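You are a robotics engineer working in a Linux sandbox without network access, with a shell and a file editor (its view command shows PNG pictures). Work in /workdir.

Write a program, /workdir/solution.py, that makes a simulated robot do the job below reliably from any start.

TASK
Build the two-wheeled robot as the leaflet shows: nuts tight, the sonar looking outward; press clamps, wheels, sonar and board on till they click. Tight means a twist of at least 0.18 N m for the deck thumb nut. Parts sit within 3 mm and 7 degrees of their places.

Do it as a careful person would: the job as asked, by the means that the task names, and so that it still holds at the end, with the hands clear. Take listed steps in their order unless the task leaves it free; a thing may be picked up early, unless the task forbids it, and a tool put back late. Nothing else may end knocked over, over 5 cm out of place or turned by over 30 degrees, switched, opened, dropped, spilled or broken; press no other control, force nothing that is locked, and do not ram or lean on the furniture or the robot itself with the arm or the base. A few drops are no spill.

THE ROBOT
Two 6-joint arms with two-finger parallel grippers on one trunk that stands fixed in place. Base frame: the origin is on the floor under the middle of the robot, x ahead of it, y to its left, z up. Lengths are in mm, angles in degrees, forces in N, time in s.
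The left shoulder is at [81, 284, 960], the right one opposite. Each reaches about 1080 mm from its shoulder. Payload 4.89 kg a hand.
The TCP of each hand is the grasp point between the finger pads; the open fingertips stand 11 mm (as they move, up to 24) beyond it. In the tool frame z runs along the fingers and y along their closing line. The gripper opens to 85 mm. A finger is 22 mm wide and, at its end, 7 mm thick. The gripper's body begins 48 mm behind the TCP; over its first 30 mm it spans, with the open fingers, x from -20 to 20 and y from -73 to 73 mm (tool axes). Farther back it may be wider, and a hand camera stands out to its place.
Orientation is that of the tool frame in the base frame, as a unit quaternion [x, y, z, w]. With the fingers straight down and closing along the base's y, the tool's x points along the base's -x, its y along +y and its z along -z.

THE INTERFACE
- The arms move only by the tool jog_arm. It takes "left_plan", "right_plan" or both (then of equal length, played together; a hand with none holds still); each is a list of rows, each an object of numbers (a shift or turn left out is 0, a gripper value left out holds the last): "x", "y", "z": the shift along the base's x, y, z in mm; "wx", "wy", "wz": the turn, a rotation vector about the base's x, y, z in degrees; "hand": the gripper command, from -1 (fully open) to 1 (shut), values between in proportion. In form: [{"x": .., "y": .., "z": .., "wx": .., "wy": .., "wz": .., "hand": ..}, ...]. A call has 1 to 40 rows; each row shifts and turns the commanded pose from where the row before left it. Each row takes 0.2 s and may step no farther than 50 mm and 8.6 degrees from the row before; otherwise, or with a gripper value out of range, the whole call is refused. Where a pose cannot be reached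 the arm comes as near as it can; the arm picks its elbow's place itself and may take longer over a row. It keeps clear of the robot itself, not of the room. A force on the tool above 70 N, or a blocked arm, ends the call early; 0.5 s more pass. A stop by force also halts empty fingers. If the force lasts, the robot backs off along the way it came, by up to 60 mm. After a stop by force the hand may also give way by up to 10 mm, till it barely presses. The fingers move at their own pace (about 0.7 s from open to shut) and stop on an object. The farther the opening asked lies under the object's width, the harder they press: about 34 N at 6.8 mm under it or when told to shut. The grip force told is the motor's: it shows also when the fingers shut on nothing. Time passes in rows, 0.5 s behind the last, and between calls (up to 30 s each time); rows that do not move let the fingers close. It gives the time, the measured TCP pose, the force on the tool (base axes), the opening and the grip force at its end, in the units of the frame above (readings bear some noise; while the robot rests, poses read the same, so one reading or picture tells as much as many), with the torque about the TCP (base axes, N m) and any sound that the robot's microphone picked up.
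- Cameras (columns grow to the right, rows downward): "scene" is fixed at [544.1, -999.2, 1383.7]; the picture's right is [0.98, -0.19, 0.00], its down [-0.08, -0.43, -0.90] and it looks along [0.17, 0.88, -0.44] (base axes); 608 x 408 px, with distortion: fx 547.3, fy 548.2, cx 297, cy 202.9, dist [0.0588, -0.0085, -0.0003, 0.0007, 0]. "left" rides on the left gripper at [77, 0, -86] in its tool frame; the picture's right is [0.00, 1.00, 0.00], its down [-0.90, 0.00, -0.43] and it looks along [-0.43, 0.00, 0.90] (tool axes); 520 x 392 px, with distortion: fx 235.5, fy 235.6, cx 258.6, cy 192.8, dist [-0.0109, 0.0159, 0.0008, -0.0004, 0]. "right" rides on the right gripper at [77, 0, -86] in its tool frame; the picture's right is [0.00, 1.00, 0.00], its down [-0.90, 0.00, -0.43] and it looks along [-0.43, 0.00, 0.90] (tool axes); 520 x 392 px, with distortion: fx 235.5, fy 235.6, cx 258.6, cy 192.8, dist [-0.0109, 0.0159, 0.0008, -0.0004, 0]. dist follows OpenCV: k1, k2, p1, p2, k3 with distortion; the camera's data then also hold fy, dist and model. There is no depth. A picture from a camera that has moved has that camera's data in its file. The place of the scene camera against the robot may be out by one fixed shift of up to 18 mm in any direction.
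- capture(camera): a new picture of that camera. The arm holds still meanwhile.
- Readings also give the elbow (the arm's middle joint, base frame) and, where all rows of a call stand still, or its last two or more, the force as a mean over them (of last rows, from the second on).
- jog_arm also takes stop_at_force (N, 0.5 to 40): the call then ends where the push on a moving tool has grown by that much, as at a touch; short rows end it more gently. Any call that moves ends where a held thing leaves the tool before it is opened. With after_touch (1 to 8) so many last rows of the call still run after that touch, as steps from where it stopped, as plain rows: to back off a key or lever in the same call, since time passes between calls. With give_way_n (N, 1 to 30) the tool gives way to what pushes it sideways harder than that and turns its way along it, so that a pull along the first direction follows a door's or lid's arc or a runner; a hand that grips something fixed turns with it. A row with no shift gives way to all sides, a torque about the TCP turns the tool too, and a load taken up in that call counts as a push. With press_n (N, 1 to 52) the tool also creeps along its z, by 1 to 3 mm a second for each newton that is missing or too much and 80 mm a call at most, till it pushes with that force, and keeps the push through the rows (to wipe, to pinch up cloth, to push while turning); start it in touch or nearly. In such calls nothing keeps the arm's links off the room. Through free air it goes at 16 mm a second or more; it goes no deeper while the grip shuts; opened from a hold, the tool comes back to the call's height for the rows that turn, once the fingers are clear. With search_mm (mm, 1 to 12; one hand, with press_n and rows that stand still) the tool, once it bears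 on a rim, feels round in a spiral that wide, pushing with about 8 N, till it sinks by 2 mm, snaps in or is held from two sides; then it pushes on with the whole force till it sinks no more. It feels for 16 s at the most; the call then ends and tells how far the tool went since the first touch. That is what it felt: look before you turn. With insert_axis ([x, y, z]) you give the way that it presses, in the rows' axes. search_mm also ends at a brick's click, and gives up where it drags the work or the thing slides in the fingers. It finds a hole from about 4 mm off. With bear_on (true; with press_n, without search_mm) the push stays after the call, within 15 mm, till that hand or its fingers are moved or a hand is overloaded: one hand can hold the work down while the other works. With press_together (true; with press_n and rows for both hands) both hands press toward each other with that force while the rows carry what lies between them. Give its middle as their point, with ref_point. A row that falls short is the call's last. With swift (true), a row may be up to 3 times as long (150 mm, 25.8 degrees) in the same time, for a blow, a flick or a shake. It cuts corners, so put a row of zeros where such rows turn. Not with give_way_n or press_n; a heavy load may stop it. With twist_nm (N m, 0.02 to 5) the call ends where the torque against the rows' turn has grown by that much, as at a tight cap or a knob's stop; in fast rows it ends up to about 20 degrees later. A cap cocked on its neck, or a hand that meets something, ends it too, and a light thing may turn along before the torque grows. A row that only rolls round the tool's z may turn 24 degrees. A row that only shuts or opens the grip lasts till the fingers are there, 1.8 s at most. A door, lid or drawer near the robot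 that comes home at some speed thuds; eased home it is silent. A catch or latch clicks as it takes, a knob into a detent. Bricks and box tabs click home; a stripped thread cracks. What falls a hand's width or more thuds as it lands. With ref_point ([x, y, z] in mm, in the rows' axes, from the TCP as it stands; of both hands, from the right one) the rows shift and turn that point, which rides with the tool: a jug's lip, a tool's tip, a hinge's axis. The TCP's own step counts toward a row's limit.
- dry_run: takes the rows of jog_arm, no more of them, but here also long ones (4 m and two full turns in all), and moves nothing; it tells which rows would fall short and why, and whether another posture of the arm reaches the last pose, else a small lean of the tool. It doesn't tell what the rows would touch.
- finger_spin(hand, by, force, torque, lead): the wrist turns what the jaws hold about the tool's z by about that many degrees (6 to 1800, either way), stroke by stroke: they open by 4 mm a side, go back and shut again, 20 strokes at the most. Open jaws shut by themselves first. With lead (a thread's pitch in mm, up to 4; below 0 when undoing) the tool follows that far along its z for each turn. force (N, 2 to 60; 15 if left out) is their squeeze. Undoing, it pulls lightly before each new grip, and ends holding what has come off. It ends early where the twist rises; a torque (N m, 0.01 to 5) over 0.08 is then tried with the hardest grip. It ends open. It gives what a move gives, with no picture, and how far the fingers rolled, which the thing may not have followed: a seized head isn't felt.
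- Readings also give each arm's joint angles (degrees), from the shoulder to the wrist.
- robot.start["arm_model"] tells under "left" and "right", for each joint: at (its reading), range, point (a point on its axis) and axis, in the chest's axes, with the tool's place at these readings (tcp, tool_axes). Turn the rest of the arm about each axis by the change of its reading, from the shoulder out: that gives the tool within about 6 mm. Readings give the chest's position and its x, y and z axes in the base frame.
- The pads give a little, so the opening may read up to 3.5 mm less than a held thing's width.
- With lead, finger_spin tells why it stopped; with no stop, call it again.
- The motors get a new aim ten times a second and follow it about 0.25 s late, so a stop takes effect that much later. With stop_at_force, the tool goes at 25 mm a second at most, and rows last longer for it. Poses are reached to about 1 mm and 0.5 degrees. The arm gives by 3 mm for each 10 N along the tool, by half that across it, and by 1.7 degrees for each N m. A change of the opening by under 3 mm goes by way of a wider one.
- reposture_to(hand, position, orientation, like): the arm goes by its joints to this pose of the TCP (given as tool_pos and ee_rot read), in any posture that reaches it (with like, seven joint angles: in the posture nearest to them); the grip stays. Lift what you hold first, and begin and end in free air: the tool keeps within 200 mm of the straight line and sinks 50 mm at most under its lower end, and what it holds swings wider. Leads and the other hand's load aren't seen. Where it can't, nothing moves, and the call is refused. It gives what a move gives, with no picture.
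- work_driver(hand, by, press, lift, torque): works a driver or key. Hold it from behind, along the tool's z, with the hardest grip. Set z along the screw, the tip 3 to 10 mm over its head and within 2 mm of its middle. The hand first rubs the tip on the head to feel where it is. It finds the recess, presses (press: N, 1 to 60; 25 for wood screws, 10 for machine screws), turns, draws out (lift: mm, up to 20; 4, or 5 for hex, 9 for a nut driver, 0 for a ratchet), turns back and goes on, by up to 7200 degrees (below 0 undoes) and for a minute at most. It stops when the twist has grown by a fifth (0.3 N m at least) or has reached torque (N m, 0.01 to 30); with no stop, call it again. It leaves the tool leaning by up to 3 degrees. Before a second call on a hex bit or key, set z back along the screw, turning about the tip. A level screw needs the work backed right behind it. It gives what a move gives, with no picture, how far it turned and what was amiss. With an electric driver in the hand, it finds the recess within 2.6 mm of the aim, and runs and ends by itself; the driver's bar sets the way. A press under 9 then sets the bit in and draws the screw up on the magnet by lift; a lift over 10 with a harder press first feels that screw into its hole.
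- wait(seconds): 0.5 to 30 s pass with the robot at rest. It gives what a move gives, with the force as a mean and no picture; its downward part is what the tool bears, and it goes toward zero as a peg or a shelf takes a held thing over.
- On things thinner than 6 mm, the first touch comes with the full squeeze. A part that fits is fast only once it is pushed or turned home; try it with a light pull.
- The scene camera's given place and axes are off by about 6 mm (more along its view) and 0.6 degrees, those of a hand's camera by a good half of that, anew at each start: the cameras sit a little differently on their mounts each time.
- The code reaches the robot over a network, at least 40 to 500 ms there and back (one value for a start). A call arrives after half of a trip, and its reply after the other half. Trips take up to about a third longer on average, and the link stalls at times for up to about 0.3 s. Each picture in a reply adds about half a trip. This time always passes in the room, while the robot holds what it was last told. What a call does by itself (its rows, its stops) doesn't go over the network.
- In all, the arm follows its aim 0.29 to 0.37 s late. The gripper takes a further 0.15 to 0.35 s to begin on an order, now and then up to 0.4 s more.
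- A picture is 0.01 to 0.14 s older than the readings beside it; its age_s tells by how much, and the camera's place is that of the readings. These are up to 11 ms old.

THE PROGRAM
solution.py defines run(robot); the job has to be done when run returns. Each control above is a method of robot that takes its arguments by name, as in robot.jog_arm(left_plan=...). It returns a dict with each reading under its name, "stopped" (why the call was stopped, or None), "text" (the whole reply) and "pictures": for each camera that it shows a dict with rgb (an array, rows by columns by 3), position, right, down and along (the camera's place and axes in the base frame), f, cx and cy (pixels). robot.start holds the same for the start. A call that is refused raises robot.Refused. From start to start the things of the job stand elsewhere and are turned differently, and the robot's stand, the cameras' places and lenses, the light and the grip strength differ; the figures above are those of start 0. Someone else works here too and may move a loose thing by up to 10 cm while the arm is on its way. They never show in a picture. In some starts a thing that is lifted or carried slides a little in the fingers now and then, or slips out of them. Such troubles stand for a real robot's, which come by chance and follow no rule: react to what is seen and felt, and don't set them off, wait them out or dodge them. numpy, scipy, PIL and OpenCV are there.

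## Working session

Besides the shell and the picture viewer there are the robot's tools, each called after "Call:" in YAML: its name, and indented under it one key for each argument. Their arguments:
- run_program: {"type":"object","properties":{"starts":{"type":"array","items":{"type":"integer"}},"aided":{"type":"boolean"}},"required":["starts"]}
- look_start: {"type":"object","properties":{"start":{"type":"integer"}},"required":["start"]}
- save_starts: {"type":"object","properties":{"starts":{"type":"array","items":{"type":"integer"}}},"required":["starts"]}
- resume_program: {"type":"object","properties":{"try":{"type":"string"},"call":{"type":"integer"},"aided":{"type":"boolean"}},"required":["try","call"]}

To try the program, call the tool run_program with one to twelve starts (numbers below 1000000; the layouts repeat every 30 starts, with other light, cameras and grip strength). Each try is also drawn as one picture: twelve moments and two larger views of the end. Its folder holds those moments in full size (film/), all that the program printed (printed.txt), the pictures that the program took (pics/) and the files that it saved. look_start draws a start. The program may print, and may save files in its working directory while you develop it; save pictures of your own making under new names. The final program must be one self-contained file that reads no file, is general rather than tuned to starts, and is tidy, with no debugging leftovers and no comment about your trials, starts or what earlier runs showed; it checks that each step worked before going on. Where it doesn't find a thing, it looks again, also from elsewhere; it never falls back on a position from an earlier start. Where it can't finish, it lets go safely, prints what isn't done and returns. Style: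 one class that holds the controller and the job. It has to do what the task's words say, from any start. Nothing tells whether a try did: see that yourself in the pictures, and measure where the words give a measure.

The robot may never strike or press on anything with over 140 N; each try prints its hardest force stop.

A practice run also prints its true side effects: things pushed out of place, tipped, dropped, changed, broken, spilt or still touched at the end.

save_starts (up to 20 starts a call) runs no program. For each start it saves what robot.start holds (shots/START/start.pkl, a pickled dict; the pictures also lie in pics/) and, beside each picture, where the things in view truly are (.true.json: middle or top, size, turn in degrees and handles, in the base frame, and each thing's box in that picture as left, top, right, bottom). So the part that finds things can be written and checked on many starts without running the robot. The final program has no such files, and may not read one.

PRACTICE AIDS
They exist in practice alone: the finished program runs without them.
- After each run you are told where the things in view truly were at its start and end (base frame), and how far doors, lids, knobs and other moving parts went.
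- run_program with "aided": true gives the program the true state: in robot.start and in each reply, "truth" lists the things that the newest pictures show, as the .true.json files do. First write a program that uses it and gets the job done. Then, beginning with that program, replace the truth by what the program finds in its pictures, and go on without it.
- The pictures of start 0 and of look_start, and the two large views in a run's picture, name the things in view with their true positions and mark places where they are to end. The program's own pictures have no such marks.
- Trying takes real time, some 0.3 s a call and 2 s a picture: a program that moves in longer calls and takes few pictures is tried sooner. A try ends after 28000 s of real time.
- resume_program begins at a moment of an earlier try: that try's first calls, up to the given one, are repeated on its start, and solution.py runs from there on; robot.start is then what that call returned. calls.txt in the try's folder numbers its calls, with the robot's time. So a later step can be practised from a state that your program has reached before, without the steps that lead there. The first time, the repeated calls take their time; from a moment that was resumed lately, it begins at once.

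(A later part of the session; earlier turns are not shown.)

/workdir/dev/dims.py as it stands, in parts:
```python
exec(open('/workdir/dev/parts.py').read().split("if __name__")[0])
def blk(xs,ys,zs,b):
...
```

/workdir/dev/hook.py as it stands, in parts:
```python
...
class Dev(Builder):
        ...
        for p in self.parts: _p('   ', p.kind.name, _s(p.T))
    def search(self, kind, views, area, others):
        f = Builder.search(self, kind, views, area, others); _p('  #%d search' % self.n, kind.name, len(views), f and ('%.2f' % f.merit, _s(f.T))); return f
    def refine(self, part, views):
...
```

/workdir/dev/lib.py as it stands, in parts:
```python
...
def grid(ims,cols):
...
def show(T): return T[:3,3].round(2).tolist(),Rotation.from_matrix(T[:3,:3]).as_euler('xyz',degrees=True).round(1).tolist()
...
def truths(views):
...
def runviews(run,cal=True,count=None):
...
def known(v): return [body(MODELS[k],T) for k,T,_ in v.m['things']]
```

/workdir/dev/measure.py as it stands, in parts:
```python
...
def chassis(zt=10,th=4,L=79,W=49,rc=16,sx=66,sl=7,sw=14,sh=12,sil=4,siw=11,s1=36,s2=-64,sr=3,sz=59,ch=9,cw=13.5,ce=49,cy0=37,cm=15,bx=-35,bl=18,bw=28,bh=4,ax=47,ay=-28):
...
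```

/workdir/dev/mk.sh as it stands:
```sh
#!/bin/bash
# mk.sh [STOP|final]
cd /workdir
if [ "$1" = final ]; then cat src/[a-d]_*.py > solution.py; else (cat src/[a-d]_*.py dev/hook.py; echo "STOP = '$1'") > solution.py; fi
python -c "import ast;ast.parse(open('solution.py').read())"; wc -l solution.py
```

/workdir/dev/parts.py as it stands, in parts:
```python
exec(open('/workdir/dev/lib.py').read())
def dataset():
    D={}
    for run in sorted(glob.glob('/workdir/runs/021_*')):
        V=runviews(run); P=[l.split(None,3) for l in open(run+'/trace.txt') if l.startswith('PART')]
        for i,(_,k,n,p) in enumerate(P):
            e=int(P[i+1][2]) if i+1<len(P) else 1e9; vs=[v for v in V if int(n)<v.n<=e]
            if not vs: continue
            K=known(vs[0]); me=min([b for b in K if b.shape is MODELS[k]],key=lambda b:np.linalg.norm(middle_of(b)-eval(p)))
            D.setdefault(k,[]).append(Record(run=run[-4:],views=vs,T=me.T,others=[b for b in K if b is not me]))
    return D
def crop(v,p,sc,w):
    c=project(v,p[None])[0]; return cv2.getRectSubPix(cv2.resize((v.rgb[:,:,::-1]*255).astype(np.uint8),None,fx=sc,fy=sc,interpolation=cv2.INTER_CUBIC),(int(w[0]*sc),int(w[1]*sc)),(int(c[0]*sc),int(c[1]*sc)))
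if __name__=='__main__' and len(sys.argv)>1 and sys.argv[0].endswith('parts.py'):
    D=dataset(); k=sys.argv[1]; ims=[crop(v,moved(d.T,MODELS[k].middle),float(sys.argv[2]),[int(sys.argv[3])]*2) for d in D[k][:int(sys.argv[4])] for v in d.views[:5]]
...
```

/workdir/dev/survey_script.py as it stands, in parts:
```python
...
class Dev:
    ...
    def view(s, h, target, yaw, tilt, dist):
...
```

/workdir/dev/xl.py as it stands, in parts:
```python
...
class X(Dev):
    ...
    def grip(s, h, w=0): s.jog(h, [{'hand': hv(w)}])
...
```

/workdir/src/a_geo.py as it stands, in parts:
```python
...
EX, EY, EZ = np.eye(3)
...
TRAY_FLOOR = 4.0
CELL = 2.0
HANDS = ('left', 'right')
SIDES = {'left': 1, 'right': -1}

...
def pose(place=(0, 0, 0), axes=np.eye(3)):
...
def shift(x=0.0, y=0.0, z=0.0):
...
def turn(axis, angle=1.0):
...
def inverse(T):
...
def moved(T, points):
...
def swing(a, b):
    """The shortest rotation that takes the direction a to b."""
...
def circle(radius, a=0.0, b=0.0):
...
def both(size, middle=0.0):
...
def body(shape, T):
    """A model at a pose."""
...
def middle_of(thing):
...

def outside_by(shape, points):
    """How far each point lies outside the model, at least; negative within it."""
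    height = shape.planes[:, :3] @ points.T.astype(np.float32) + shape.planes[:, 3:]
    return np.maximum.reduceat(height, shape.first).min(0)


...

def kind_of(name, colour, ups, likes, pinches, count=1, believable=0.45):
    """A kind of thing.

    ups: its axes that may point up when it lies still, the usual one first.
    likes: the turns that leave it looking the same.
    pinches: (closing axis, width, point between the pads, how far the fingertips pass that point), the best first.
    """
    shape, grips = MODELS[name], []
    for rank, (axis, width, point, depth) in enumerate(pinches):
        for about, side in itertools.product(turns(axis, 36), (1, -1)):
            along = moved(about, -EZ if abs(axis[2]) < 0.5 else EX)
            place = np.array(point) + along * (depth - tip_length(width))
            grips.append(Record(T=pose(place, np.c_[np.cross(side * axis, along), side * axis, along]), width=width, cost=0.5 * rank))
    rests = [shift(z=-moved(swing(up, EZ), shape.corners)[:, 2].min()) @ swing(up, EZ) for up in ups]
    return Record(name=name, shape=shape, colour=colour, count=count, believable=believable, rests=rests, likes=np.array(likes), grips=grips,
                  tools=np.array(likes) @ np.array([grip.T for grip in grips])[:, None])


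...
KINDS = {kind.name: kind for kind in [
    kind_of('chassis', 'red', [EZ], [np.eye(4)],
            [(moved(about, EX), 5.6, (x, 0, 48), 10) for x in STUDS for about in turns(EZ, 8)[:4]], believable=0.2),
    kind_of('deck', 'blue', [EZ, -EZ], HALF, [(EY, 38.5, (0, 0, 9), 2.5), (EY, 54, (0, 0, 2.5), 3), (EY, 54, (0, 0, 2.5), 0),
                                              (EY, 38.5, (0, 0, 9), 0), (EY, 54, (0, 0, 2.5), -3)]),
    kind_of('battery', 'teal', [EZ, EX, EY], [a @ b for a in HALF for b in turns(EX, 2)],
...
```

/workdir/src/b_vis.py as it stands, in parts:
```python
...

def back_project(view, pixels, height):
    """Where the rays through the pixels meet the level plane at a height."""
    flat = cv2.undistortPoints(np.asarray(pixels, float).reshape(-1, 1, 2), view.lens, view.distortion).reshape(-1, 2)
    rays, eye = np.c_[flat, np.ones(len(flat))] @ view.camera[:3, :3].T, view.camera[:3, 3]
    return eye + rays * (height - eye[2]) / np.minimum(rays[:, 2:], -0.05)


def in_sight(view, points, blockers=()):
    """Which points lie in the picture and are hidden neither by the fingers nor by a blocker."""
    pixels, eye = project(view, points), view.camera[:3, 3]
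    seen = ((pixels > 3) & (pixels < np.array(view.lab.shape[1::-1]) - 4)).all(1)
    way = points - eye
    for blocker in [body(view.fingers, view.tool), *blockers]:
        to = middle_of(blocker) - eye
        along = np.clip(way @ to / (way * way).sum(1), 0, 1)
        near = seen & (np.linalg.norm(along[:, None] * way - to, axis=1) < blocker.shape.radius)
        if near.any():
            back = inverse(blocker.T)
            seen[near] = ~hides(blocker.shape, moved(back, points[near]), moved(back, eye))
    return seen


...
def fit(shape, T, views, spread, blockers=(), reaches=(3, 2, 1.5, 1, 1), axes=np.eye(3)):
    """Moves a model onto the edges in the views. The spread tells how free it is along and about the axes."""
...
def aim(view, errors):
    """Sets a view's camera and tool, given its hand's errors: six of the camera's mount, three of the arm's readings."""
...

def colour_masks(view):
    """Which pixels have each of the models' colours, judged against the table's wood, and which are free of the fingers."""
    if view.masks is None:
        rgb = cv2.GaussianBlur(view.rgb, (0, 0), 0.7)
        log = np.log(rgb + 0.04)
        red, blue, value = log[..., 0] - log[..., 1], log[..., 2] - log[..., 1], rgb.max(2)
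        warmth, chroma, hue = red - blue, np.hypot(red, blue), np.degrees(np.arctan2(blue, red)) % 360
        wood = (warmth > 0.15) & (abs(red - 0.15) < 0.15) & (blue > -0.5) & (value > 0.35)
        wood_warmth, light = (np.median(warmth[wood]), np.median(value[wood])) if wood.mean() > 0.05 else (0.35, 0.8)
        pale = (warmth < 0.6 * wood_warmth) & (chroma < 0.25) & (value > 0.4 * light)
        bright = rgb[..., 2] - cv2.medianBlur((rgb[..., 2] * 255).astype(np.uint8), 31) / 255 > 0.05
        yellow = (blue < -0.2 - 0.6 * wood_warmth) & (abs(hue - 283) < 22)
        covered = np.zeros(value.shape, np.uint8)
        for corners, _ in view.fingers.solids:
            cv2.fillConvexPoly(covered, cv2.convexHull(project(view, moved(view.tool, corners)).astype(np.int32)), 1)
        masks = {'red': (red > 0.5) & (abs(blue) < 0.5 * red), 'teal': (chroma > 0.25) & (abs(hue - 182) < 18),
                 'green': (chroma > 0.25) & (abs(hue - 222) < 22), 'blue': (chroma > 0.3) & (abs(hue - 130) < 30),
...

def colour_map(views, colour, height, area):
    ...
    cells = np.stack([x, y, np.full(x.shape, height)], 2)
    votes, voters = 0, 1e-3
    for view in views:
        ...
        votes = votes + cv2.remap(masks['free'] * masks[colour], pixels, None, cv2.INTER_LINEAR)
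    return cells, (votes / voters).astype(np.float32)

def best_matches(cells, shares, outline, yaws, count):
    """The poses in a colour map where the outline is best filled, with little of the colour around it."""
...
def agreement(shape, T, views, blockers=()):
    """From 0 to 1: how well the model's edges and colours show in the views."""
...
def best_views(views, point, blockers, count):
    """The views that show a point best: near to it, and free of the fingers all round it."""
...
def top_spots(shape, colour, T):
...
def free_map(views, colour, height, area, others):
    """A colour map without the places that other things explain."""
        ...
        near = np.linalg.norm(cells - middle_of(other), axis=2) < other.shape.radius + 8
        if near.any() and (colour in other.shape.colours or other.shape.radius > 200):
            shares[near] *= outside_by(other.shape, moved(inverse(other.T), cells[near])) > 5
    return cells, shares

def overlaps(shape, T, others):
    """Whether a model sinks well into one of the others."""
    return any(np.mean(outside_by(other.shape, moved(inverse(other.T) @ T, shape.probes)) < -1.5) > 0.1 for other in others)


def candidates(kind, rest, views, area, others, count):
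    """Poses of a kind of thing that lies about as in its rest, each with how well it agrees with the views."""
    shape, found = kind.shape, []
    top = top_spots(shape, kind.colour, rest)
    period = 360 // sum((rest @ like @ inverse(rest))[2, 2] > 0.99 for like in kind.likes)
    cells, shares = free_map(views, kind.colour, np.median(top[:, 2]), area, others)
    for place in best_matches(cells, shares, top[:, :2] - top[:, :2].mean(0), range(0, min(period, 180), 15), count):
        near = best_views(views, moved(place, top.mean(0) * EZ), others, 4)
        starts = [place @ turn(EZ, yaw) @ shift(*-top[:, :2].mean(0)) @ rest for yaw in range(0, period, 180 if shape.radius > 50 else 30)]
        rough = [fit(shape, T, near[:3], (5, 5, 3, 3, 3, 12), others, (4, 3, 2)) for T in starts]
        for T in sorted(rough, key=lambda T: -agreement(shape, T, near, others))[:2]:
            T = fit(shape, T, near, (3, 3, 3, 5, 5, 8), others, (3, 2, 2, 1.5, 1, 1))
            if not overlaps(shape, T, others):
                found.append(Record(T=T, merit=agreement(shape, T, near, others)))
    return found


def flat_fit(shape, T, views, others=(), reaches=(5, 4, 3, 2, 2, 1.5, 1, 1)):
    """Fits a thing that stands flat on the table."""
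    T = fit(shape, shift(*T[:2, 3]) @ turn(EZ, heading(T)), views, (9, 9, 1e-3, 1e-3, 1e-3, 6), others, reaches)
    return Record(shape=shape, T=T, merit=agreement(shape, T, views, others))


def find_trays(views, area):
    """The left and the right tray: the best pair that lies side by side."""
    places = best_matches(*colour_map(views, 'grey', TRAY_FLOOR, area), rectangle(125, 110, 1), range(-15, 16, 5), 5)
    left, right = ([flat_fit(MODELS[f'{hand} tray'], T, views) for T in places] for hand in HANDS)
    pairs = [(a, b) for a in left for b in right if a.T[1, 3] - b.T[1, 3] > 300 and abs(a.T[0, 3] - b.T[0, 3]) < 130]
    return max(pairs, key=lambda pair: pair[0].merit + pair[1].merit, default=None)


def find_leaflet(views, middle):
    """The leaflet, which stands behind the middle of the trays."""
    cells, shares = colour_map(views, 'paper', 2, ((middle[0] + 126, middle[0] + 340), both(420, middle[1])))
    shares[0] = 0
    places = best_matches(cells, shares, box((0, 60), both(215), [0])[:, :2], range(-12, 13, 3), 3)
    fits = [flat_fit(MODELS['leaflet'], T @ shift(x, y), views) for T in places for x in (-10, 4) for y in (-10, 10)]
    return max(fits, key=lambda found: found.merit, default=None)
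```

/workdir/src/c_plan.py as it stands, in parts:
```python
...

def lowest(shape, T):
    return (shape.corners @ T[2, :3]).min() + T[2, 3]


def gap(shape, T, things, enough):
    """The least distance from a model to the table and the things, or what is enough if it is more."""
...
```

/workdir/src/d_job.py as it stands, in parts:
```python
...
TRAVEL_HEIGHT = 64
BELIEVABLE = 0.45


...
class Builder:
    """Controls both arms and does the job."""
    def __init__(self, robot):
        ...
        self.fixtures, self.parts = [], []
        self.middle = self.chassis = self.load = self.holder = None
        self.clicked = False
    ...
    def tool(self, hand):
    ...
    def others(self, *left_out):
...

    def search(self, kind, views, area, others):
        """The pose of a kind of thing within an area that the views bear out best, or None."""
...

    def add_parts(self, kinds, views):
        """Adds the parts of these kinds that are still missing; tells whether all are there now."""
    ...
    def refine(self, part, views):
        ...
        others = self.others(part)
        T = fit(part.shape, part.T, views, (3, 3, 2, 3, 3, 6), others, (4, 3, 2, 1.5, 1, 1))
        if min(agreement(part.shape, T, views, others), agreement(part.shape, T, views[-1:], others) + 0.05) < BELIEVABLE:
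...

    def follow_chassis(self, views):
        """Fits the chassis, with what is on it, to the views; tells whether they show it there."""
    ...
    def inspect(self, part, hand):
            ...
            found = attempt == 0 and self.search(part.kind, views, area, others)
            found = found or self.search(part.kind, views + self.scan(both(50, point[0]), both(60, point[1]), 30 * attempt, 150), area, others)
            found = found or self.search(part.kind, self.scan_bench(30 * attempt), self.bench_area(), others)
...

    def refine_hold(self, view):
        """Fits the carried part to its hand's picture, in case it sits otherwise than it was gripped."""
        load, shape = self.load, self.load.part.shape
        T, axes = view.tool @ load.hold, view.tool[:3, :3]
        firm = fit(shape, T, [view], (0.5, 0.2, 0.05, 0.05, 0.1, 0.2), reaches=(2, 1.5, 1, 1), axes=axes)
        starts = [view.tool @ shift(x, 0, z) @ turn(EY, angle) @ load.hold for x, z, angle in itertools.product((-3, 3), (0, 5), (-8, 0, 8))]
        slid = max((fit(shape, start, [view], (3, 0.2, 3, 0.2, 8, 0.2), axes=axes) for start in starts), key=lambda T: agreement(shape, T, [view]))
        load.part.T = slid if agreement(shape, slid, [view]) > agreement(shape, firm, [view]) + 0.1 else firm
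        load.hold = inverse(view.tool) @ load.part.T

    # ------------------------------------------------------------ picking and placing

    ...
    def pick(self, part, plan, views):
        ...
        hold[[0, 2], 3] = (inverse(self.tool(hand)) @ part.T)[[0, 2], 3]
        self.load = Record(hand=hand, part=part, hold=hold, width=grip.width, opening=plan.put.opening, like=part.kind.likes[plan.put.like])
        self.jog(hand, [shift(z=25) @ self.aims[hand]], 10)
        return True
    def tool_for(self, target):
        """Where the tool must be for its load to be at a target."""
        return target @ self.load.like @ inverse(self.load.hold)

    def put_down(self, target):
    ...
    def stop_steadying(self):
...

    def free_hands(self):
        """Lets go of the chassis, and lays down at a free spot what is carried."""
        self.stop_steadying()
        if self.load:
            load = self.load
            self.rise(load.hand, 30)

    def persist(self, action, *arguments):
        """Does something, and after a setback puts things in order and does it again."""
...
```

View /workdir/pics/m.png

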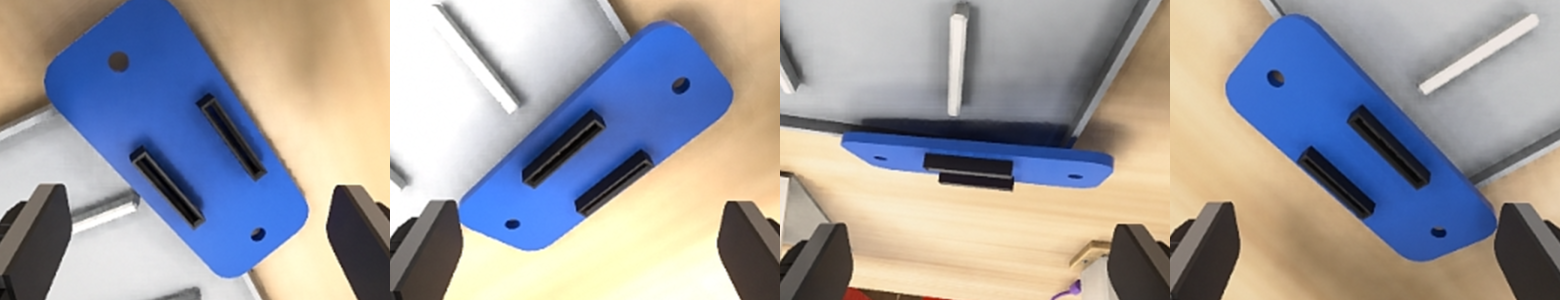

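```bash
cd /workdir; export OMP_NUM_THREADS=1; python - <<'EOF'
def sub(f,a,b):
    s=open(f).read(); assert s.count(a)==1,(f,a,s.count(a)); open(f,'w').write(s.replace(a,b))
def between(f,a,b,new):
    s=open(f).read(); i=s.index(a); j=s.index(b,i); open(f,'w').write(s[:i]+new+s[j:])
open('dev/ed.py','w').write('''def sub(f,a,b):
    f='/workdir/'+f; s=open(f).read(); assert s.count(a)==1,(f,a,s.count(a)); open(f,'w').write(s.replace(a,b))
def between(f,a,b,new):
    f='/workdir/'+f; s=open(f).read(); i=s.index(a); j=s.index(b,i); open(f,'w').write(s[:i]+new+s[j:])
A,B,C,D='src/a_geo.py','src/b_vis.py','src/c_plan.py','src/d_job.py'
''')
A,B,C,D='src/a_geo.py','src/b_vis.py','src/c_plan.py','src/d_job.py'
sub(A,"cost=0.5 * rank))","cost=0.9 * rank))")
between(B,"def back_project","def in_sight","")
between(B,"def overlaps","def flat_fit",'''def overlaps(shape, T, others):
    """Whether a model sinks well into the table or into one of the others."""
    return lowest(shape, T) < -3 or any(np.mean(outside_by(other.shape, moved(inverse(other.T) @ T, shape.probes)) < -1.5) > 0.1
                                        for other in others)


def close_fit(shape, T, views, others):
    T = fit(shape, T, views, (3, 3, 3, 5, 5, 8), others, (4, 3, 2, 1.5, 1, 1))
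    return Record(T=T, merit=agreement(shape, T, views, others))


def polish(shape, found, views, others):
    """Tries a doubtful fit again, tilted and raised, for as long as that does better."""
    nudges = [turn(axis, angle) for axis in (EX, EY, EZ) for angle in (-12, 12)] + [shift(z=-6), shift(z=6)]
    while found.merit < CONVINCING:
        middle = pose(moved(found.T, shape.middle))
        best = max((close_fit(shape, middle @ nudge @ inverse(middle) @ found.T, views, others) for nudge in nudges), key=merit_of)
        if best.merit < found.merit + 0.02:
            break
        found = best
    return found


def candidates(kind, rest, views, area, others, count):
    """Poses of a kind of thing that lies about as in its rest, each with how well it agrees with the views."""
    shape, found = kind.shape, []
    top = top_spots(shape, kind.colour, rest)
    period = 360 // sum((rest @ like @ inverse(rest))[2, 2] > 0.99 for like in kind.likes)
    cells, shares = free_map(views, kind.colour, np.median(top[:, 2]), area, others)
    for place in best_matches(cells, shares, top[:, :2] - top[:, :2].mean(0), range(0, min(period, 180), 15), count):
        near = best_views(views, moved(place, top.mean(0) * EZ), others, 4)
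        starts = [place @ turn(EZ, yaw) @ shift(*-top[:, :2].mean(0)) @ rest for yaw in range(0, period, 180 if shape.radius > 50 else 30)]
        rough = [fit(shape, T, near[:3], (5, 5, 3, 3, 3, 12), others, (4, 3, 2)) for T in starts]
        rough.sort(key=lambda T: -agreement(shape, T, near, others))
        best = max((close_fit(shape, T, near, others) for T in rough[:2]), key=merit_of)
        best = polish(shape, best, near, others) if best.merit > 0.2 else best
        if not overlaps(shape, best.T, others):
            found.append(best)
        if found and found[-1].merit > CONVINCING:
            break
    return found


def levelled(kind, found, views, others):
    """The fit laid flat in its nearest rest, if the views bear that out as well."""
    up = max(((rest @ like)[2, :3] for rest in kind.rests for like in kind.likes), key=lambda up: up @ found.T[2, :3])
    middle = pose(moved(found.T, kind.shape.middle))
    T = middle @ swing(found.T[:3, :3] @ up, EZ) @ inverse(middle) @ found.T
    T = fit(kind.shape, T, views, (2, 2, 2, 1e-3, 1e-3, 4), others, (1.5, 1, 1))
    flat = Record(T=T, merit=agreement(kind.shape, T, views, others))
    return flat if flat.merit > found.merit - 0.025 else found


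''')
sub(B,"def colour_masks(view):","def merit_of(found):\n    return found.merit\n\n\ndef colour_masks(view):")
sub(B,"key=lambda found: found.merit, default=None)","key=merit_of, default=None)")
sub(A,"CELL = 2.0\n","CELL = 2.0\nBELIEVABLE, CONVINCING = 0.45, 0.66\n")
sub(A,"believable=0.45):","believable=BELIEVABLE):")
sub(D,"BELIEVABLE = 0.45\n","")
between(C,"def lowest","def gap","")
sub(A,"def outside_by(shape, points):","def lowest(shape, T):\n    return (shape.corners @ T[2, :3]).min() + T[2, 3]\n\n\ndef outside_by(shape, points):")
sub(D,"self.middle = self.chassis = self.load","self.middle = self.work_place = self.chassis = self.load")
between(D,"    def search(","    def add_parts",'''    def search(self, kind, views, area, others, heights=(2,)):
        """The pose of a kind of thing within an area that the views bear out best, or None."""
        found = []
        for height, rest in itertools.product(heights, kind.rests):
            found += candidates(kind, shift(z=height) @ rest, views, area, others, 4)
            if any(candidate.merit > CONVINCING for candidate in found):
                break
        return max((candidate for candidate in found if candidate.merit > kind.believable), key=merit_of, default=None)

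''')
between(D,"        T = fit(part.shape, part.T, views, (3, 3, 2, 3, 3, 6)","    def follow_chassis",'''        found = close_fit(part.shape, part.T, views, others)
        found = levelled(part.kind, polish(part.shape, found, views, others) if found.merit > 0.3 else found, views, others)
        if min(found.merit, agreement(part.shape, found.T, views[-1:], others) + 0.05) < BELIEVABLE:
            return False
        part.T = found.T
        return True

''')
sub(D,"30 * attempt, 150), area, others)","30 * attempt, 150), area, others, (2, 14, 30, 50))")
between(D,"    def refine_hold","    # ------------------------------------------------------------ picking",'''    def refine_hold(self, view):
        """Fits the carried part to its hand's picture, in case it has slid in the fingers."""
        load, shape = self.load, self.load.part.shape
        starts = [view.tool @ shift(z=z) @ turn(EY, angle) @ load.hold for z, angle in itertools.product((0, 4, 8), (-8, 0, 8))]
        fits = [fit(shape, start, [view], (0.05, 0.2, 3, 0.05, 8, 0.05), axes=view.tool[:3, :3]) for start in starts]
        slid = max(fits, key=lambda T: agreement(shape, T, [view]))
        if agreement(shape, slid, [view]) > agreement(shape, view.tool @ load.hold, [view]) + 0.15:
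            load.part.T, load.hold = slid, inverse(view.tool) @ slid

''')
sub(D,'''        self.load = Record(hand=hand, part=part, hold=hold, width=grip.width, opening=plan.put.opening, like=part.kind.likes[plan.put.like])
''','''        hold = hold @ inverse(part.kind.likes[plan.put.like])
        self.load = Record(hand=hand, part=part, hold=hold, width=grip.width, opening=plan.put.opening, origin=self.tool(hand) @ hold)
''')
sub(D,"return target @ self.load.like @ inverse(self.load.hold)","return target @ inverse(self.load.hold)")
between(D,"    def free_hands","    def persist",'''    def free_hands(self):
        """Puts what is carried back where it lay, and lets go of the chassis."""
        if self.load:
            self.put_down(self.load.origin)
        self.stop_steadying()

''')
EOF
dev/mk.sh; cat > /tmp/t2.py <<'EOF'
exec(open('/workdir/dev/lib.py').read())
for run in sorted(glob.glob('runs/021_*')):
    V=runviews(run,count=22); last=runviews(run)[-1]; K=known(last)
    for v in V: aim(v,last.m['errors'][HANDS.index(v.hand)])
    V=V[:16]; t0=time.time(); others=K[:5]; mid=(K[0].T[:3,3]+K[1].T[:3,3])/2; area=(mid[0]-220,mid[0]+300),both(520,mid[1]); out=[]
    for kind in list(KINDS.values())[1:]:
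        for _ in range(kind.count):
            f=[]
            for rest in kind.rests:
                f+=candidates(kind,shift(z=2)@rest,V,area,others,4)
                if any(c.merit>CONVINCING for c in f): break
            b=max(f,key=merit_of); others=others+[body(kind.shape,b.T)]
            d=min([np.linalg.norm(middle_of(k)-middle_of(others[-1])) for k in K if k.shape is kind.shape]+[999])
            out.append('%s %.2f d%.0f'%(kind.name[:4],b.merit,d)+(' %s'%(show(b.T),) if kind.name=='deck' else ''))
    print(run[-4:],'%.0fs'%(time.time()-t0),*out)
EOF
python /tmp/t2.py
```

```text
1369 solution.py
1024 20s deck 0.84 d0 ([691.51, 53.99, 12.34], [-4.0, -1.0, 166.2]) batt 0.76 d2 boar 0.75 d0 sona 0.82 d0 whee 0.80 d0 whee 0.79 d0 moto 0.70 d1 moto 0.74 d1 clam 0.79 d1 clam 0.73 d1 nut 0.69 d0 nut 0.68 d0 pill 0.76 d0 pill 0.76 d0
1027 17s deck 0.91 d10 ([817.97, 319.84, 9.86], [15.7, -2.7, 96.9]) batt 0.83 d1 boar 0.69 d0 sona 0.76 d0 whee 0.78 d0 whee 0.87 d0 moto 0.75 d1 moto 0.80 d1 clam 0.76 d1 clam 0.73 d1 nut 0.70 d0 nut 0.73 d0 pill 0.74 d1 pill 0.76 d0
1028 31s deck 0.84 d3 ([743.71, 385.94, 11.75], [-2.4, 0.3, 17.5]) batt 0.77 d2 boar 0.79 d0 sona 0.81 d0 whee 0.86 d0 whee 0.77 d0 moto 0.78 d1 moto 0.74 d1 clam 0.78 d1 clam 0.71 d1 nut 0.68 d0 nut 0.64 d0 pill 0.75 d0 pill 0.51 d139
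1029 56s deck 0.83 d0 ([754.29, 279.98, 7.32], [-0.1, 7.0, 93.7]) batt 0.79 d1 boar 0.68 d0 sona 0.78 d0 whee 0.79 d0 whee 0.82 d0 moto 0.67 d1 moto 0.65 d1 clam 0.74 d1 clam 0.76 d1 nut 0.73 d0 nut 0.72 d0 pill 0.68 d0 pill 0.36 d388
```

```bash
cd /workdir; export OMP_NUM_THREADS=1; cat > /tmp/t2.py <<'EOF'
exec(open('/workdir/dev/parts.py').read().split("if __name__")[0])
ims=[]
for run in ('runs/021_start1028','runs/021_start1029'):
    AV=runviews(run); V=AV[:16]; last=AV[-1]; K=known(last)
    for v in V: aim(v,last.m['errors'][HANDS.index(v.hand)])
    kind=KINDS['pillar']; mid=(K[0].T[:3,3]+K[1].T[:3,3])/2; area=(mid[0]-220,mid[0]+300),both(520,mid[1])
    print([t['centre'] for k,t in truths(V) if k=='pillar'],[show(k.T)[0] for k in K if k.shape is kind.shape])
    P=[k for k in K if k.shape is kind.shape]; others=[k for k in K if k is not P[-1]]
    f=[c for rest in kind.rests for c in candidates(kind,shift(z=2)@rest,V,area,others,4)]
    for c in sorted(f,key=merit_of)[::-1][:3]: print('%.2f'%c.merit,show(c.T))
    for T in (max(f,key=merit_of).T,P[-1].T):
        print('  %.2f'%agreement(kind.shape,T,best_views(V,T[:3,3],others,4),others))
        ims+=[crop(v,T[:3,3],3,(66,66)) for v in (best_views(V,T[:3,3],others,4)*4)[:4]]
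cv2.imwrite('pics/m.png',grid(ims,8))
EOF
python /tmp/t2.py
```

```text
[[495.0, 156.0, 756.0], [545.0, -68.0, 760.0]] [[494.95, 156.51, 16.92], [544.67, -68.29, 20.32]]
0.51 ([682.52, -67.12, 6.23], [-84.7, -65.9, 173.9])
0.37 ([902.71, 477.42, 20.73], [4.3, 6.1, 0.3])
0.35 ([809.81, 4.99, 12.41], [-36.1, -83.2, -68.8])
  0.58
  0.77
[[652.0, -140.0, 756.0], [579.0, -64.0, 756.0]] [[652.06, -139.27, 15.94], [578.69, -63.82, 15.81]]
0.41 ([803.14, -494.98, 29.18], [-2.6, 2.3, 1.4])
0.16 ([815.16, -510.4, 10.43], [177.9, -89.8, 122.4])
0.06 ([1026.13, 288.87, 17.51], [0.0, -0.4, 0.0])
  0.41
  0.67
```

View /workdir/pics/m.png

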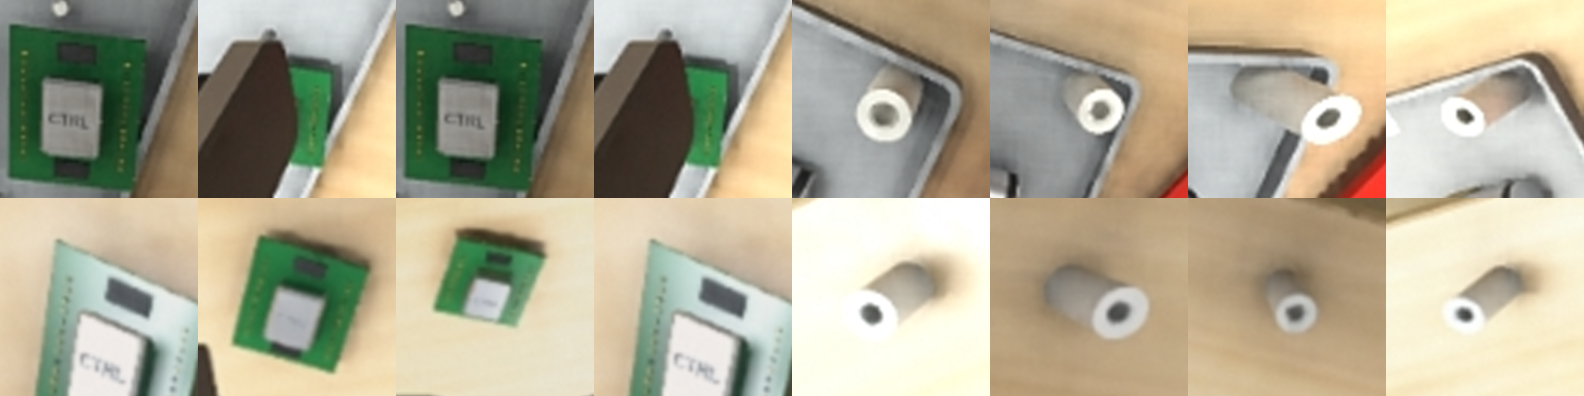

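```bash
cd /workdir; export OMP_NUM_THREADS=1; cat > /tmp/t2.py <<'EOF'
exec(open('/workdir/dev/parts.py').read().split("if __name__")[0])
ims=[]
for run in ('runs/021_start1028','runs/021_start1029','runs/019_start1020'):
    AV=runviews(run); V=AV[:16]; last=AV[-1]; K=known(last)
    for v in V: aim(v,last.m['errors'][HANDS.index(v.hand)])
    kind=KINDS['pillar']; mid=(K[0].T[:3,3]+K[1].T[:3,3])/2; area=(mid[0]-220,mid[0]+300),both(520,mid[1])
    P=[k for k in K if k.shape is kind.shape]; others=[k for k in K if k.shape is not kind.shape]
    cells,sh=free_map(V,'white',34,area,others); top=top_spots(kind.shape,'white',shift(z=18))
    M=best_matches(cells,sh,top[:,:2],[0],30)
    print(len(M),[[i for i,T in enumerate(M) if np.linalg.norm(T[:2,3]-p.T[:2,3])<8] for p in P],len(top))
    im=cv2.cvtColor((sh*255).astype(np.uint8),cv2.COLOR_GRAY2BGR)
    for p in P: cv2.circle(im,(int((p.T[1,3]-area[1][0])/2),int((p.T[0,3]-area[0][0])/2)),10,(0,0,255),1)
    ims.append(im)
cv2.imwrite('pics/m.png',grid(ims,3))
EOF
python /tmp/t2.py
```

```text
30 [[1], [7]] 19
30 [[0], [5]] 19
30 [[0]] 19
```

View /workdir/pics/m.png

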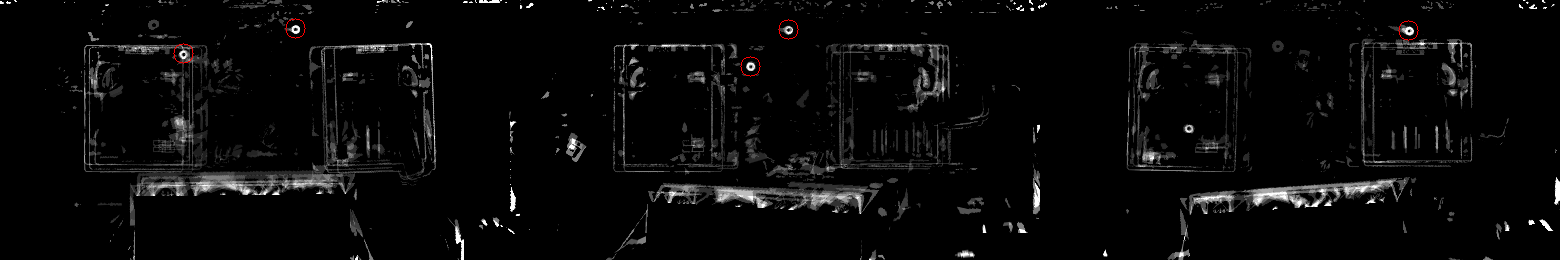

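```bash
cd /workdir; export OMP_NUM_THREADS=1; python - <<'EOF'
exec(open('dev/ed.py').read())
sub(B,"    return cells, (votes / voters).astype(np.float32)","    return cells, (votes / np.maximum(voters, min(len(views), 2))).astype(np.float32)")
sub(B,"votes, voters = 0, 1e-3","votes, voters = 0, 0")
sub(B,'''        if near.any() and (colour in other.shape.colours or other.shape.radius > 200):
            shares[near] *= outside_by(other.shape, moved(inverse(other.T), cells[near])) > 5''','''        large = other.shape.radius > 200
        if near.any() and (large or colour in other.shape.colours):
            shares[near] *= outside_by(other.shape, moved(inverse(other.T), cells[near] * (1, 1, not large))) > 5''')
sub(D,"views, area, others, 4)","views, area, others, 7)")
sub(D,"def search(self, kind, views, area, others, heights=(2,)):","def search(self, kind, views, area, others, heights=(2,)):")
sub('dev/hook.py',"def search(self, kind, views, area, others):\n        f = Builder.search(self, kind, views, area, others);","def search(self, kind, views, *a):\n        f = Builder.search(self, kind, views, *a);")
EOF
sed -i 's/^cv2.imwrite.*//' /tmp/t2.py; python /tmp/t2.py; dev/mk.sh
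```

```text
30 [[0], [2]] 19
30 [[0], [5]] 19
30 [[0]] 19
1370 solution.py
```

Call:
run_program:
  starts: [1021,1022,1026,1029]
  aided: true

```text
start 1021: the program ran to its end; ended at 2711 s after 1212 calls; force stops 0; side effects: none; picture: runs/022_start1021/film.png
truly, at the start (base frame, mm): robot chassis middle [729.0, -119.0, 770.0], turned -90.0 degrees; drive motor middle [625.0, 98.0, 754.0], turned -96.0 degrees; deck pillar middle [774.0, 314.0, 756.0], turned 65.0 degrees; drive motor middle [625.0, -258.0, 754.0], turned -87.0 degrees; deck pillar middle [588.0, -461.0, 756.0], turned 126.0 degrees; battery pack middle [528.0, 171.0, 750.0], turned 88.0 degrees; top deck middle [563.0, -44.0, 746.0], turned 48.0 degrees; motor clamp middle [684.0, 205.0, 758.0], turned -134.0 degrees; motor clamp middle [700.0, -375.0, 758.0], turned 130.0 degrees; drive wheel middle [625.0, 215.0, 770.0], turned 72.0 degrees; drive wheel middle [625.0, -375.0, 770.0], turned 69.0 degrees; deck thumb nut middle [594.0, 175.0, 751.0], turned 90.0 degrees; deck thumb nut middle [739.0, -437.0, 747.0], turned -155.0 degrees; control board middle [923.0, -387.0, 749.0], turned -6.0 degrees; sonar head middle [534.0, -318.0, 747.0], turned -90.0 degrees; first robot tray middle [690.0, 145.0, 747.0], turned -90.0 degrees
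truly, at the end (base frame, mm): robot chassis middle [624.0, -81.0, 770.0], turned -94.0 degrees; drive motor middle [627.0, -48.0, 766.0], turned 69.0 degrees; deck pillar middle [688.0, -86.0, 768.0], turned 70.0 degrees; drive motor middle [622.0, -113.0, 766.0], turned 86.0 degrees; deck pillar middle [588.0, -78.0, 768.0], turned 135.0 degrees; battery pack middle [660.0, -83.0, 762.0], turned 86.0 degrees; top deck middle [639.0, -82.0, 790.0], turned 86.0 degrees; motor clamp middle [626.0, -55.0, 768.0], turned 87.0 degrees; motor clamp middle [622.0, -107.0, 767.0], turned -94.0 degrees; drive wheel middle [627.0, -23.0, 766.0], turned 172.0 degrees; drive wheel middle [620.0, -139.0, 766.0], turned 71.0 degrees; deck thumb nut middle [588.0, -78.0, 796.0], turned 20.0 degrees; deck thumb nut middle [675.0, -97.0, 802.0], turned -59.0 degrees; control board middle [923.0, -387.0, 749.0], turned -6.0 degrees; sonar head middle [552.0, -75.0, 770.0], turned -95.0 degrees; second robot tray middle [690.0, -305.0, 747.0], turned -90.0 degrees
Setback: the chassis is not to be seen.
Setback: the chassis has moved.
solution.py:1112: UserWarning: Gimbal lock detected. Setting third angle to zero since it is not possible to uniquely determine all angles.
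  self.put_down(spot)
Setback: the chassis has moved.
solution.py:1073: UserWarning: Gimbal lock detected. Setting third angle to zero since it is not possible to uniquely determine all angles.
  if not self.refine(part, views + [self.look(hand)]) or distance(part.T, before) > 2.5:
Setback: the pillar does not go in.
Setback: the nut is not tight.
Setback: the nut does not lie in its seat.
Setback: the nut cannot be gripped.
Setback: the nut cannot be gripped.
Setback: the nut cannot be gripped.
Setback: the nut cannot be gripped.
Setback: the nut cannot be gripped.
Not done: nut, board

start 1022: the program ran to its end; ended at 2387 s after 1128 calls; force stops 0; side effects: none; picture: runs/022_start1022/film.png
truly, at the start (base frame, mm): robot chassis middle [678.0, 25.0, 770.0], turned -80.0 degrees; drive motor middle [575.0, 198.0, 754.0], turned -90.0 degrees; deck pillar middle [530.0, 379.0, 756.0], turned 125.0 degrees; drive motor middle [556.0, -169.0, 754.0], turned -90.0 degrees; deck pillar middle [817.0, -275.0, 756.0], turned -105.0 degrees; battery pack middle [664.0, 165.0, 754.0], turned 25.0 degrees; top deck middle [824.0, 268.0, 752.0], turned 79.0 degrees; motor clamp middle [740.0, 188.0, 758.0], turned 85.0 degrees; motor clamp middle [633.0, -170.0, 758.0], turned 109.0 degrees; drive wheel middle [575.0, 315.0, 770.0], turned 69.0 degrees; drive wheel middle [551.0, -285.0, 770.0], turned 67.0 degrees; deck thumb nut middle [553.0, 80.0, 747.0], turned 73.0 degrees; deck thumb nut middle [496.0, 23.0, 747.0], turned 8.0 degrees; control board middle [707.0, -273.0, 753.0], turned -111.0 degrees; sonar head middle [694.0, -73.0, 747.0], turned 2.0 degrees; second robot tray middle [619.0, -218.0, 747.0], turned -92.0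 degrees
truly, at the end (base frame, mm): robot chassis middle [573.0, -6.0, 770.0], turned -85.0 degrees; deck pillar middle [538.0, -9.0, 768.0], turned 108.0 degrees; drive motor middle [576.0, -38.0, 766.0], turned 94.0 degrees; deck pillar middle [638.0, 0.0, 768.0], turned -92.0 degrees; battery pack middle [609.0, -2.0, 762.0], turned 95.0 degrees; top deck middle [588.0, -5.0, 790.0], turned 95.0 degrees; motor clamp middle [571.0, 20.0, 766.0], turned 95.0 degrees; motor clamp middle [576.0, -32.0, 767.0], turned -84.0 degrees; drive wheel middle [568.0, 52.0, 766.0], turned 12.0 degrees; drive wheel middle [578.0, -65.0, 766.0], turned -178.0 degrees; deck thumb nut middle [492.0, 91.0, 747.0], turned 68.0 degrees; deck thumb nut middle [538.0, -9.0, 796.0], turned 18.0 degrees; control board middle [708.0, -273.0, 753.0], turned -111.0 degrees; sonar head middle [502.0, -12.0, 770.0], turned -84.0 degrees; first robot tray middle [640.0, 245.0, 747.0], turned -90.0 degrees; second robot tray middle [619.0, -218.0, 747.0], turned -92.0 degrees
Setback: the motor slipped out of the fingers.
Setback: the chassis has moved.
Setback: the chassis has moved.
Setback: the chassis has moved.
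Setback: the chassis has moved.
Setback: the chassis has moved.
Setback: the chassis has moved.
Setback: the chassis has moved.
solution.py:1027: UserWarning: Gimbal lock detected. Setting third angle to zero since it is not possible to uniquely determine all angles.
  if views and self.refine(part, views):
Setback: the chassis has moved.
Setback: the chassis has moved.
Setback: the nut is not tight.
Setback: the nut is not tight.
Setback: the nut is not tight.
Setback: the nut is not tight.
Setback: the nut is not tight.
Setback: the nut is not tight.
Not done: nut, nut, board

start 1026: the program ran to its end; ended at 888 s after 524 calls; force stops 0; side effects: none; picture: runs/022_start1026/film.png
truly, at the start (base frame, mm): robot chassis middle [664.0, -83.0, 770.0], turned 90.0 degrees; drive motor middle [625.0, 98.0, 754.0], turned -93.0 degrees; deck pillar middle [697.0, 186.0, 760.0], turned -112.0 degrees; drive motor middle [625.0, -258.0, 754.0], turned -88.0 degrees; deck pillar middle [541.0, -432.0, 756.0], turned 82.0 degrees; battery pack middle [675.0, 117.0, 754.0], turned 85.0 degrees; top deck middle [720.0, 293.0, 753.0], turned 6.0 degrees; motor clamp middle [810.0, -142.0, 754.0], turned -105.0 degrees; motor clamp middle [547.0, -73.0, 754.0], turned -4.0 degrees; drive wheel middle [625.0, 215.0, 770.0], turned 71.0 degrees; drive wheel middle [625.0, -375.0, 770.0], turned 69.0 degrees; deck thumb nut middle [529.0, 64.0, 747.0], turned -144.0 degrees; deck thumb nut middle [632.0, -480.0, 747.0], turned -172.0 degrees; control board middle [814.0, -321.0, 753.0], turned 12.0 degrees; sonar head middle [568.0, -242.0, 755.0], turned -120.0 degrees; first robot tray middle [690.0, 145.0, 747.0], turned -90.0 degrees
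truly, at the end (base frame, mm): robot chassis middle [664.0, -83.0, 770.0], turned 90.0 degrees; drive motor middle [625.0, 98.0, 754.0], turned -93.0 degrees; deck pillar middle [697.0, 186.0, 760.0], turned -112.0 degrees; drive motor middle [625.0, -258.0, 754.0], turned -88.0 degrees; deck pillar middle [541.0, -432.0, 756.0], turned 82.0 degrees; battery pack middle [675.0, 117.0, 754.0], turned 85.0 degrees; top deck middle [720.0, 293.0, 753.0], turned 6.0 degrees; motor clamp middle [810.0, -142.0, 754.0], turned -105.0 degrees; motor clamp middle [547.0, -73.0, 754.0], turned -4.0 degrees; drive wheel middle [625.0, 215.0, 770.0], turned 71.0 degrees; drive wheel middle [625.0, -375.0, 770.0], turned 69.0 degrees; deck thumb nut middle [529.0, 64.0, 747.0], turned -144.0 degrees; deck thumb nut middle [632.0, -480.0, 747.0], turned -172.0 degrees; control board middle [814.0, -321.0, 753.0], turned 12.0 degrees; sonar head middle [568.0, -242.0, 755.0], turned -120.0 degrees; second robot tray middle [690.0, -305.0, 747.0], turned -90.0 degrees
Setback: the chassis is not to be seen.
Setback: the chassis is not to be seen.
Setback: the chassis is not to be seen.
Setback: the chassis is not to be seen.
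Setback: the chassis is not to be seen.
Setback: the chassis is not to be seen.
Not done: battery, motor, motor, clamp, clamp, wheel, wheel, sonar, pillar, pillar, deck, nut, nut, board

start 1029: the program ran to its end; ended at 1739 s after 830 calls; force stops 1, the hardest at 85 N; side effects: rig chart was pushed out of place; picture: runs/022_start1029/film.png
truly, at the start (base frame, mm): robot chassis middle [812.0, -72.0, 770.0], turned 158.0 degrees; drive motor middle [675.0, 98.0, 754.0], turned -93.0 degrees; deck pillar middle [652.0, -140.0, 756.0], turned -2.0 degrees; drive motor middle [675.0, -258.0, 754.0], turned -89.0 degrees; deck pillar middle [579.0, -64.0, 756.0], turned 100.0 degrees; battery pack middle [932.0, 155.0, 750.0], turned -171.0 degrees; top deck middle [754.0, 281.0, 754.0], turned -176.0 degrees; motor clamp middle [718.0, 179.0, 758.0], turned -174.0 degrees; motor clamp middle [679.0, -189.0, 756.0], turned 3.0 degrees; drive wheel middle [675.0, 215.0, 770.0], turned 71.0 degrees; drive wheel middle [675.0, -375.0, 770.0], turned 69.0 degrees; deck thumb nut middle [654.0, 305.0, 747.0], turned -57.0 degrees; deck thumb nut middle [776.0, -345.0, 751.0], turned 61.0 degrees; control board middle [817.0, -504.0, 749.0], turned 58.0 degrees; sonar head middle [848.0, -294.0, 751.0], turned -65.0 degrees; first robot tray middle [740.0, 145.0, 747.0], turned -90.0 degrees
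truly, at the end (base frame, mm): robot chassis middle [716.0, 211.0, 770.0], turned -107.0 degrees; drive motor middle [726.0, 242.0, 766.0], turned 73.0 degrees; deck pillar middle [778.0, 192.0, 768.0], turned -40.0 degrees; drive motor middle [707.0, 180.0, 766.0], turned 74.0 degrees; deck pillar middle [682.0, 222.0, 768.0], turned 52.0 degrees; battery pack middle [750.0, 201.0, 762.0], turned -107.0 degrees; top deck middle [730.0, 206.0, 790.0], turned -107.0 degrees; motor clamp middle [724.0, 236.0, 768.0], turned 74.0 degrees; motor clamp middle [709.0, 186.0, 768.0], turned 74.0 degrees; drive wheel middle [733.0, 267.0, 766.0], turned 112.0 degrees; drive wheel middle [699.0, 155.0, 766.0], turned -15.0 degrees; deck thumb nut middle [682.0, 221.0, 796.0], turned -56.0 degrees; deck thumb nut middle [776.0, -345.0, 751.0], turned 61.0 degrees; control board middle [817.0, -504.0, 749.0], turned 58.0 degrees; sonar head middle [648.0, 231.0, 770.0], turned -108.0 degrees; second robot tray middle [740.0, -305.0, 747.0], turned -90.0 degrees
Setback: the clamp slipped out of the fingers.
Setback: the chassis has moved.
Setback: the deck slipped out of the fingers.
Setback: the left arm fell short.
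Setback: the left arm was stopped: stopped in row 9 (left hand): the force on the tool passed its limit at 85 N (the readings are from after the stop); the commanded pose is now the measured one.
Setback: the nut does not go in.
Setback: the nut is not tight.
Setback: the nut is not tight.
Setback: the nut is not tight.
Not done: nut, nut, board
```

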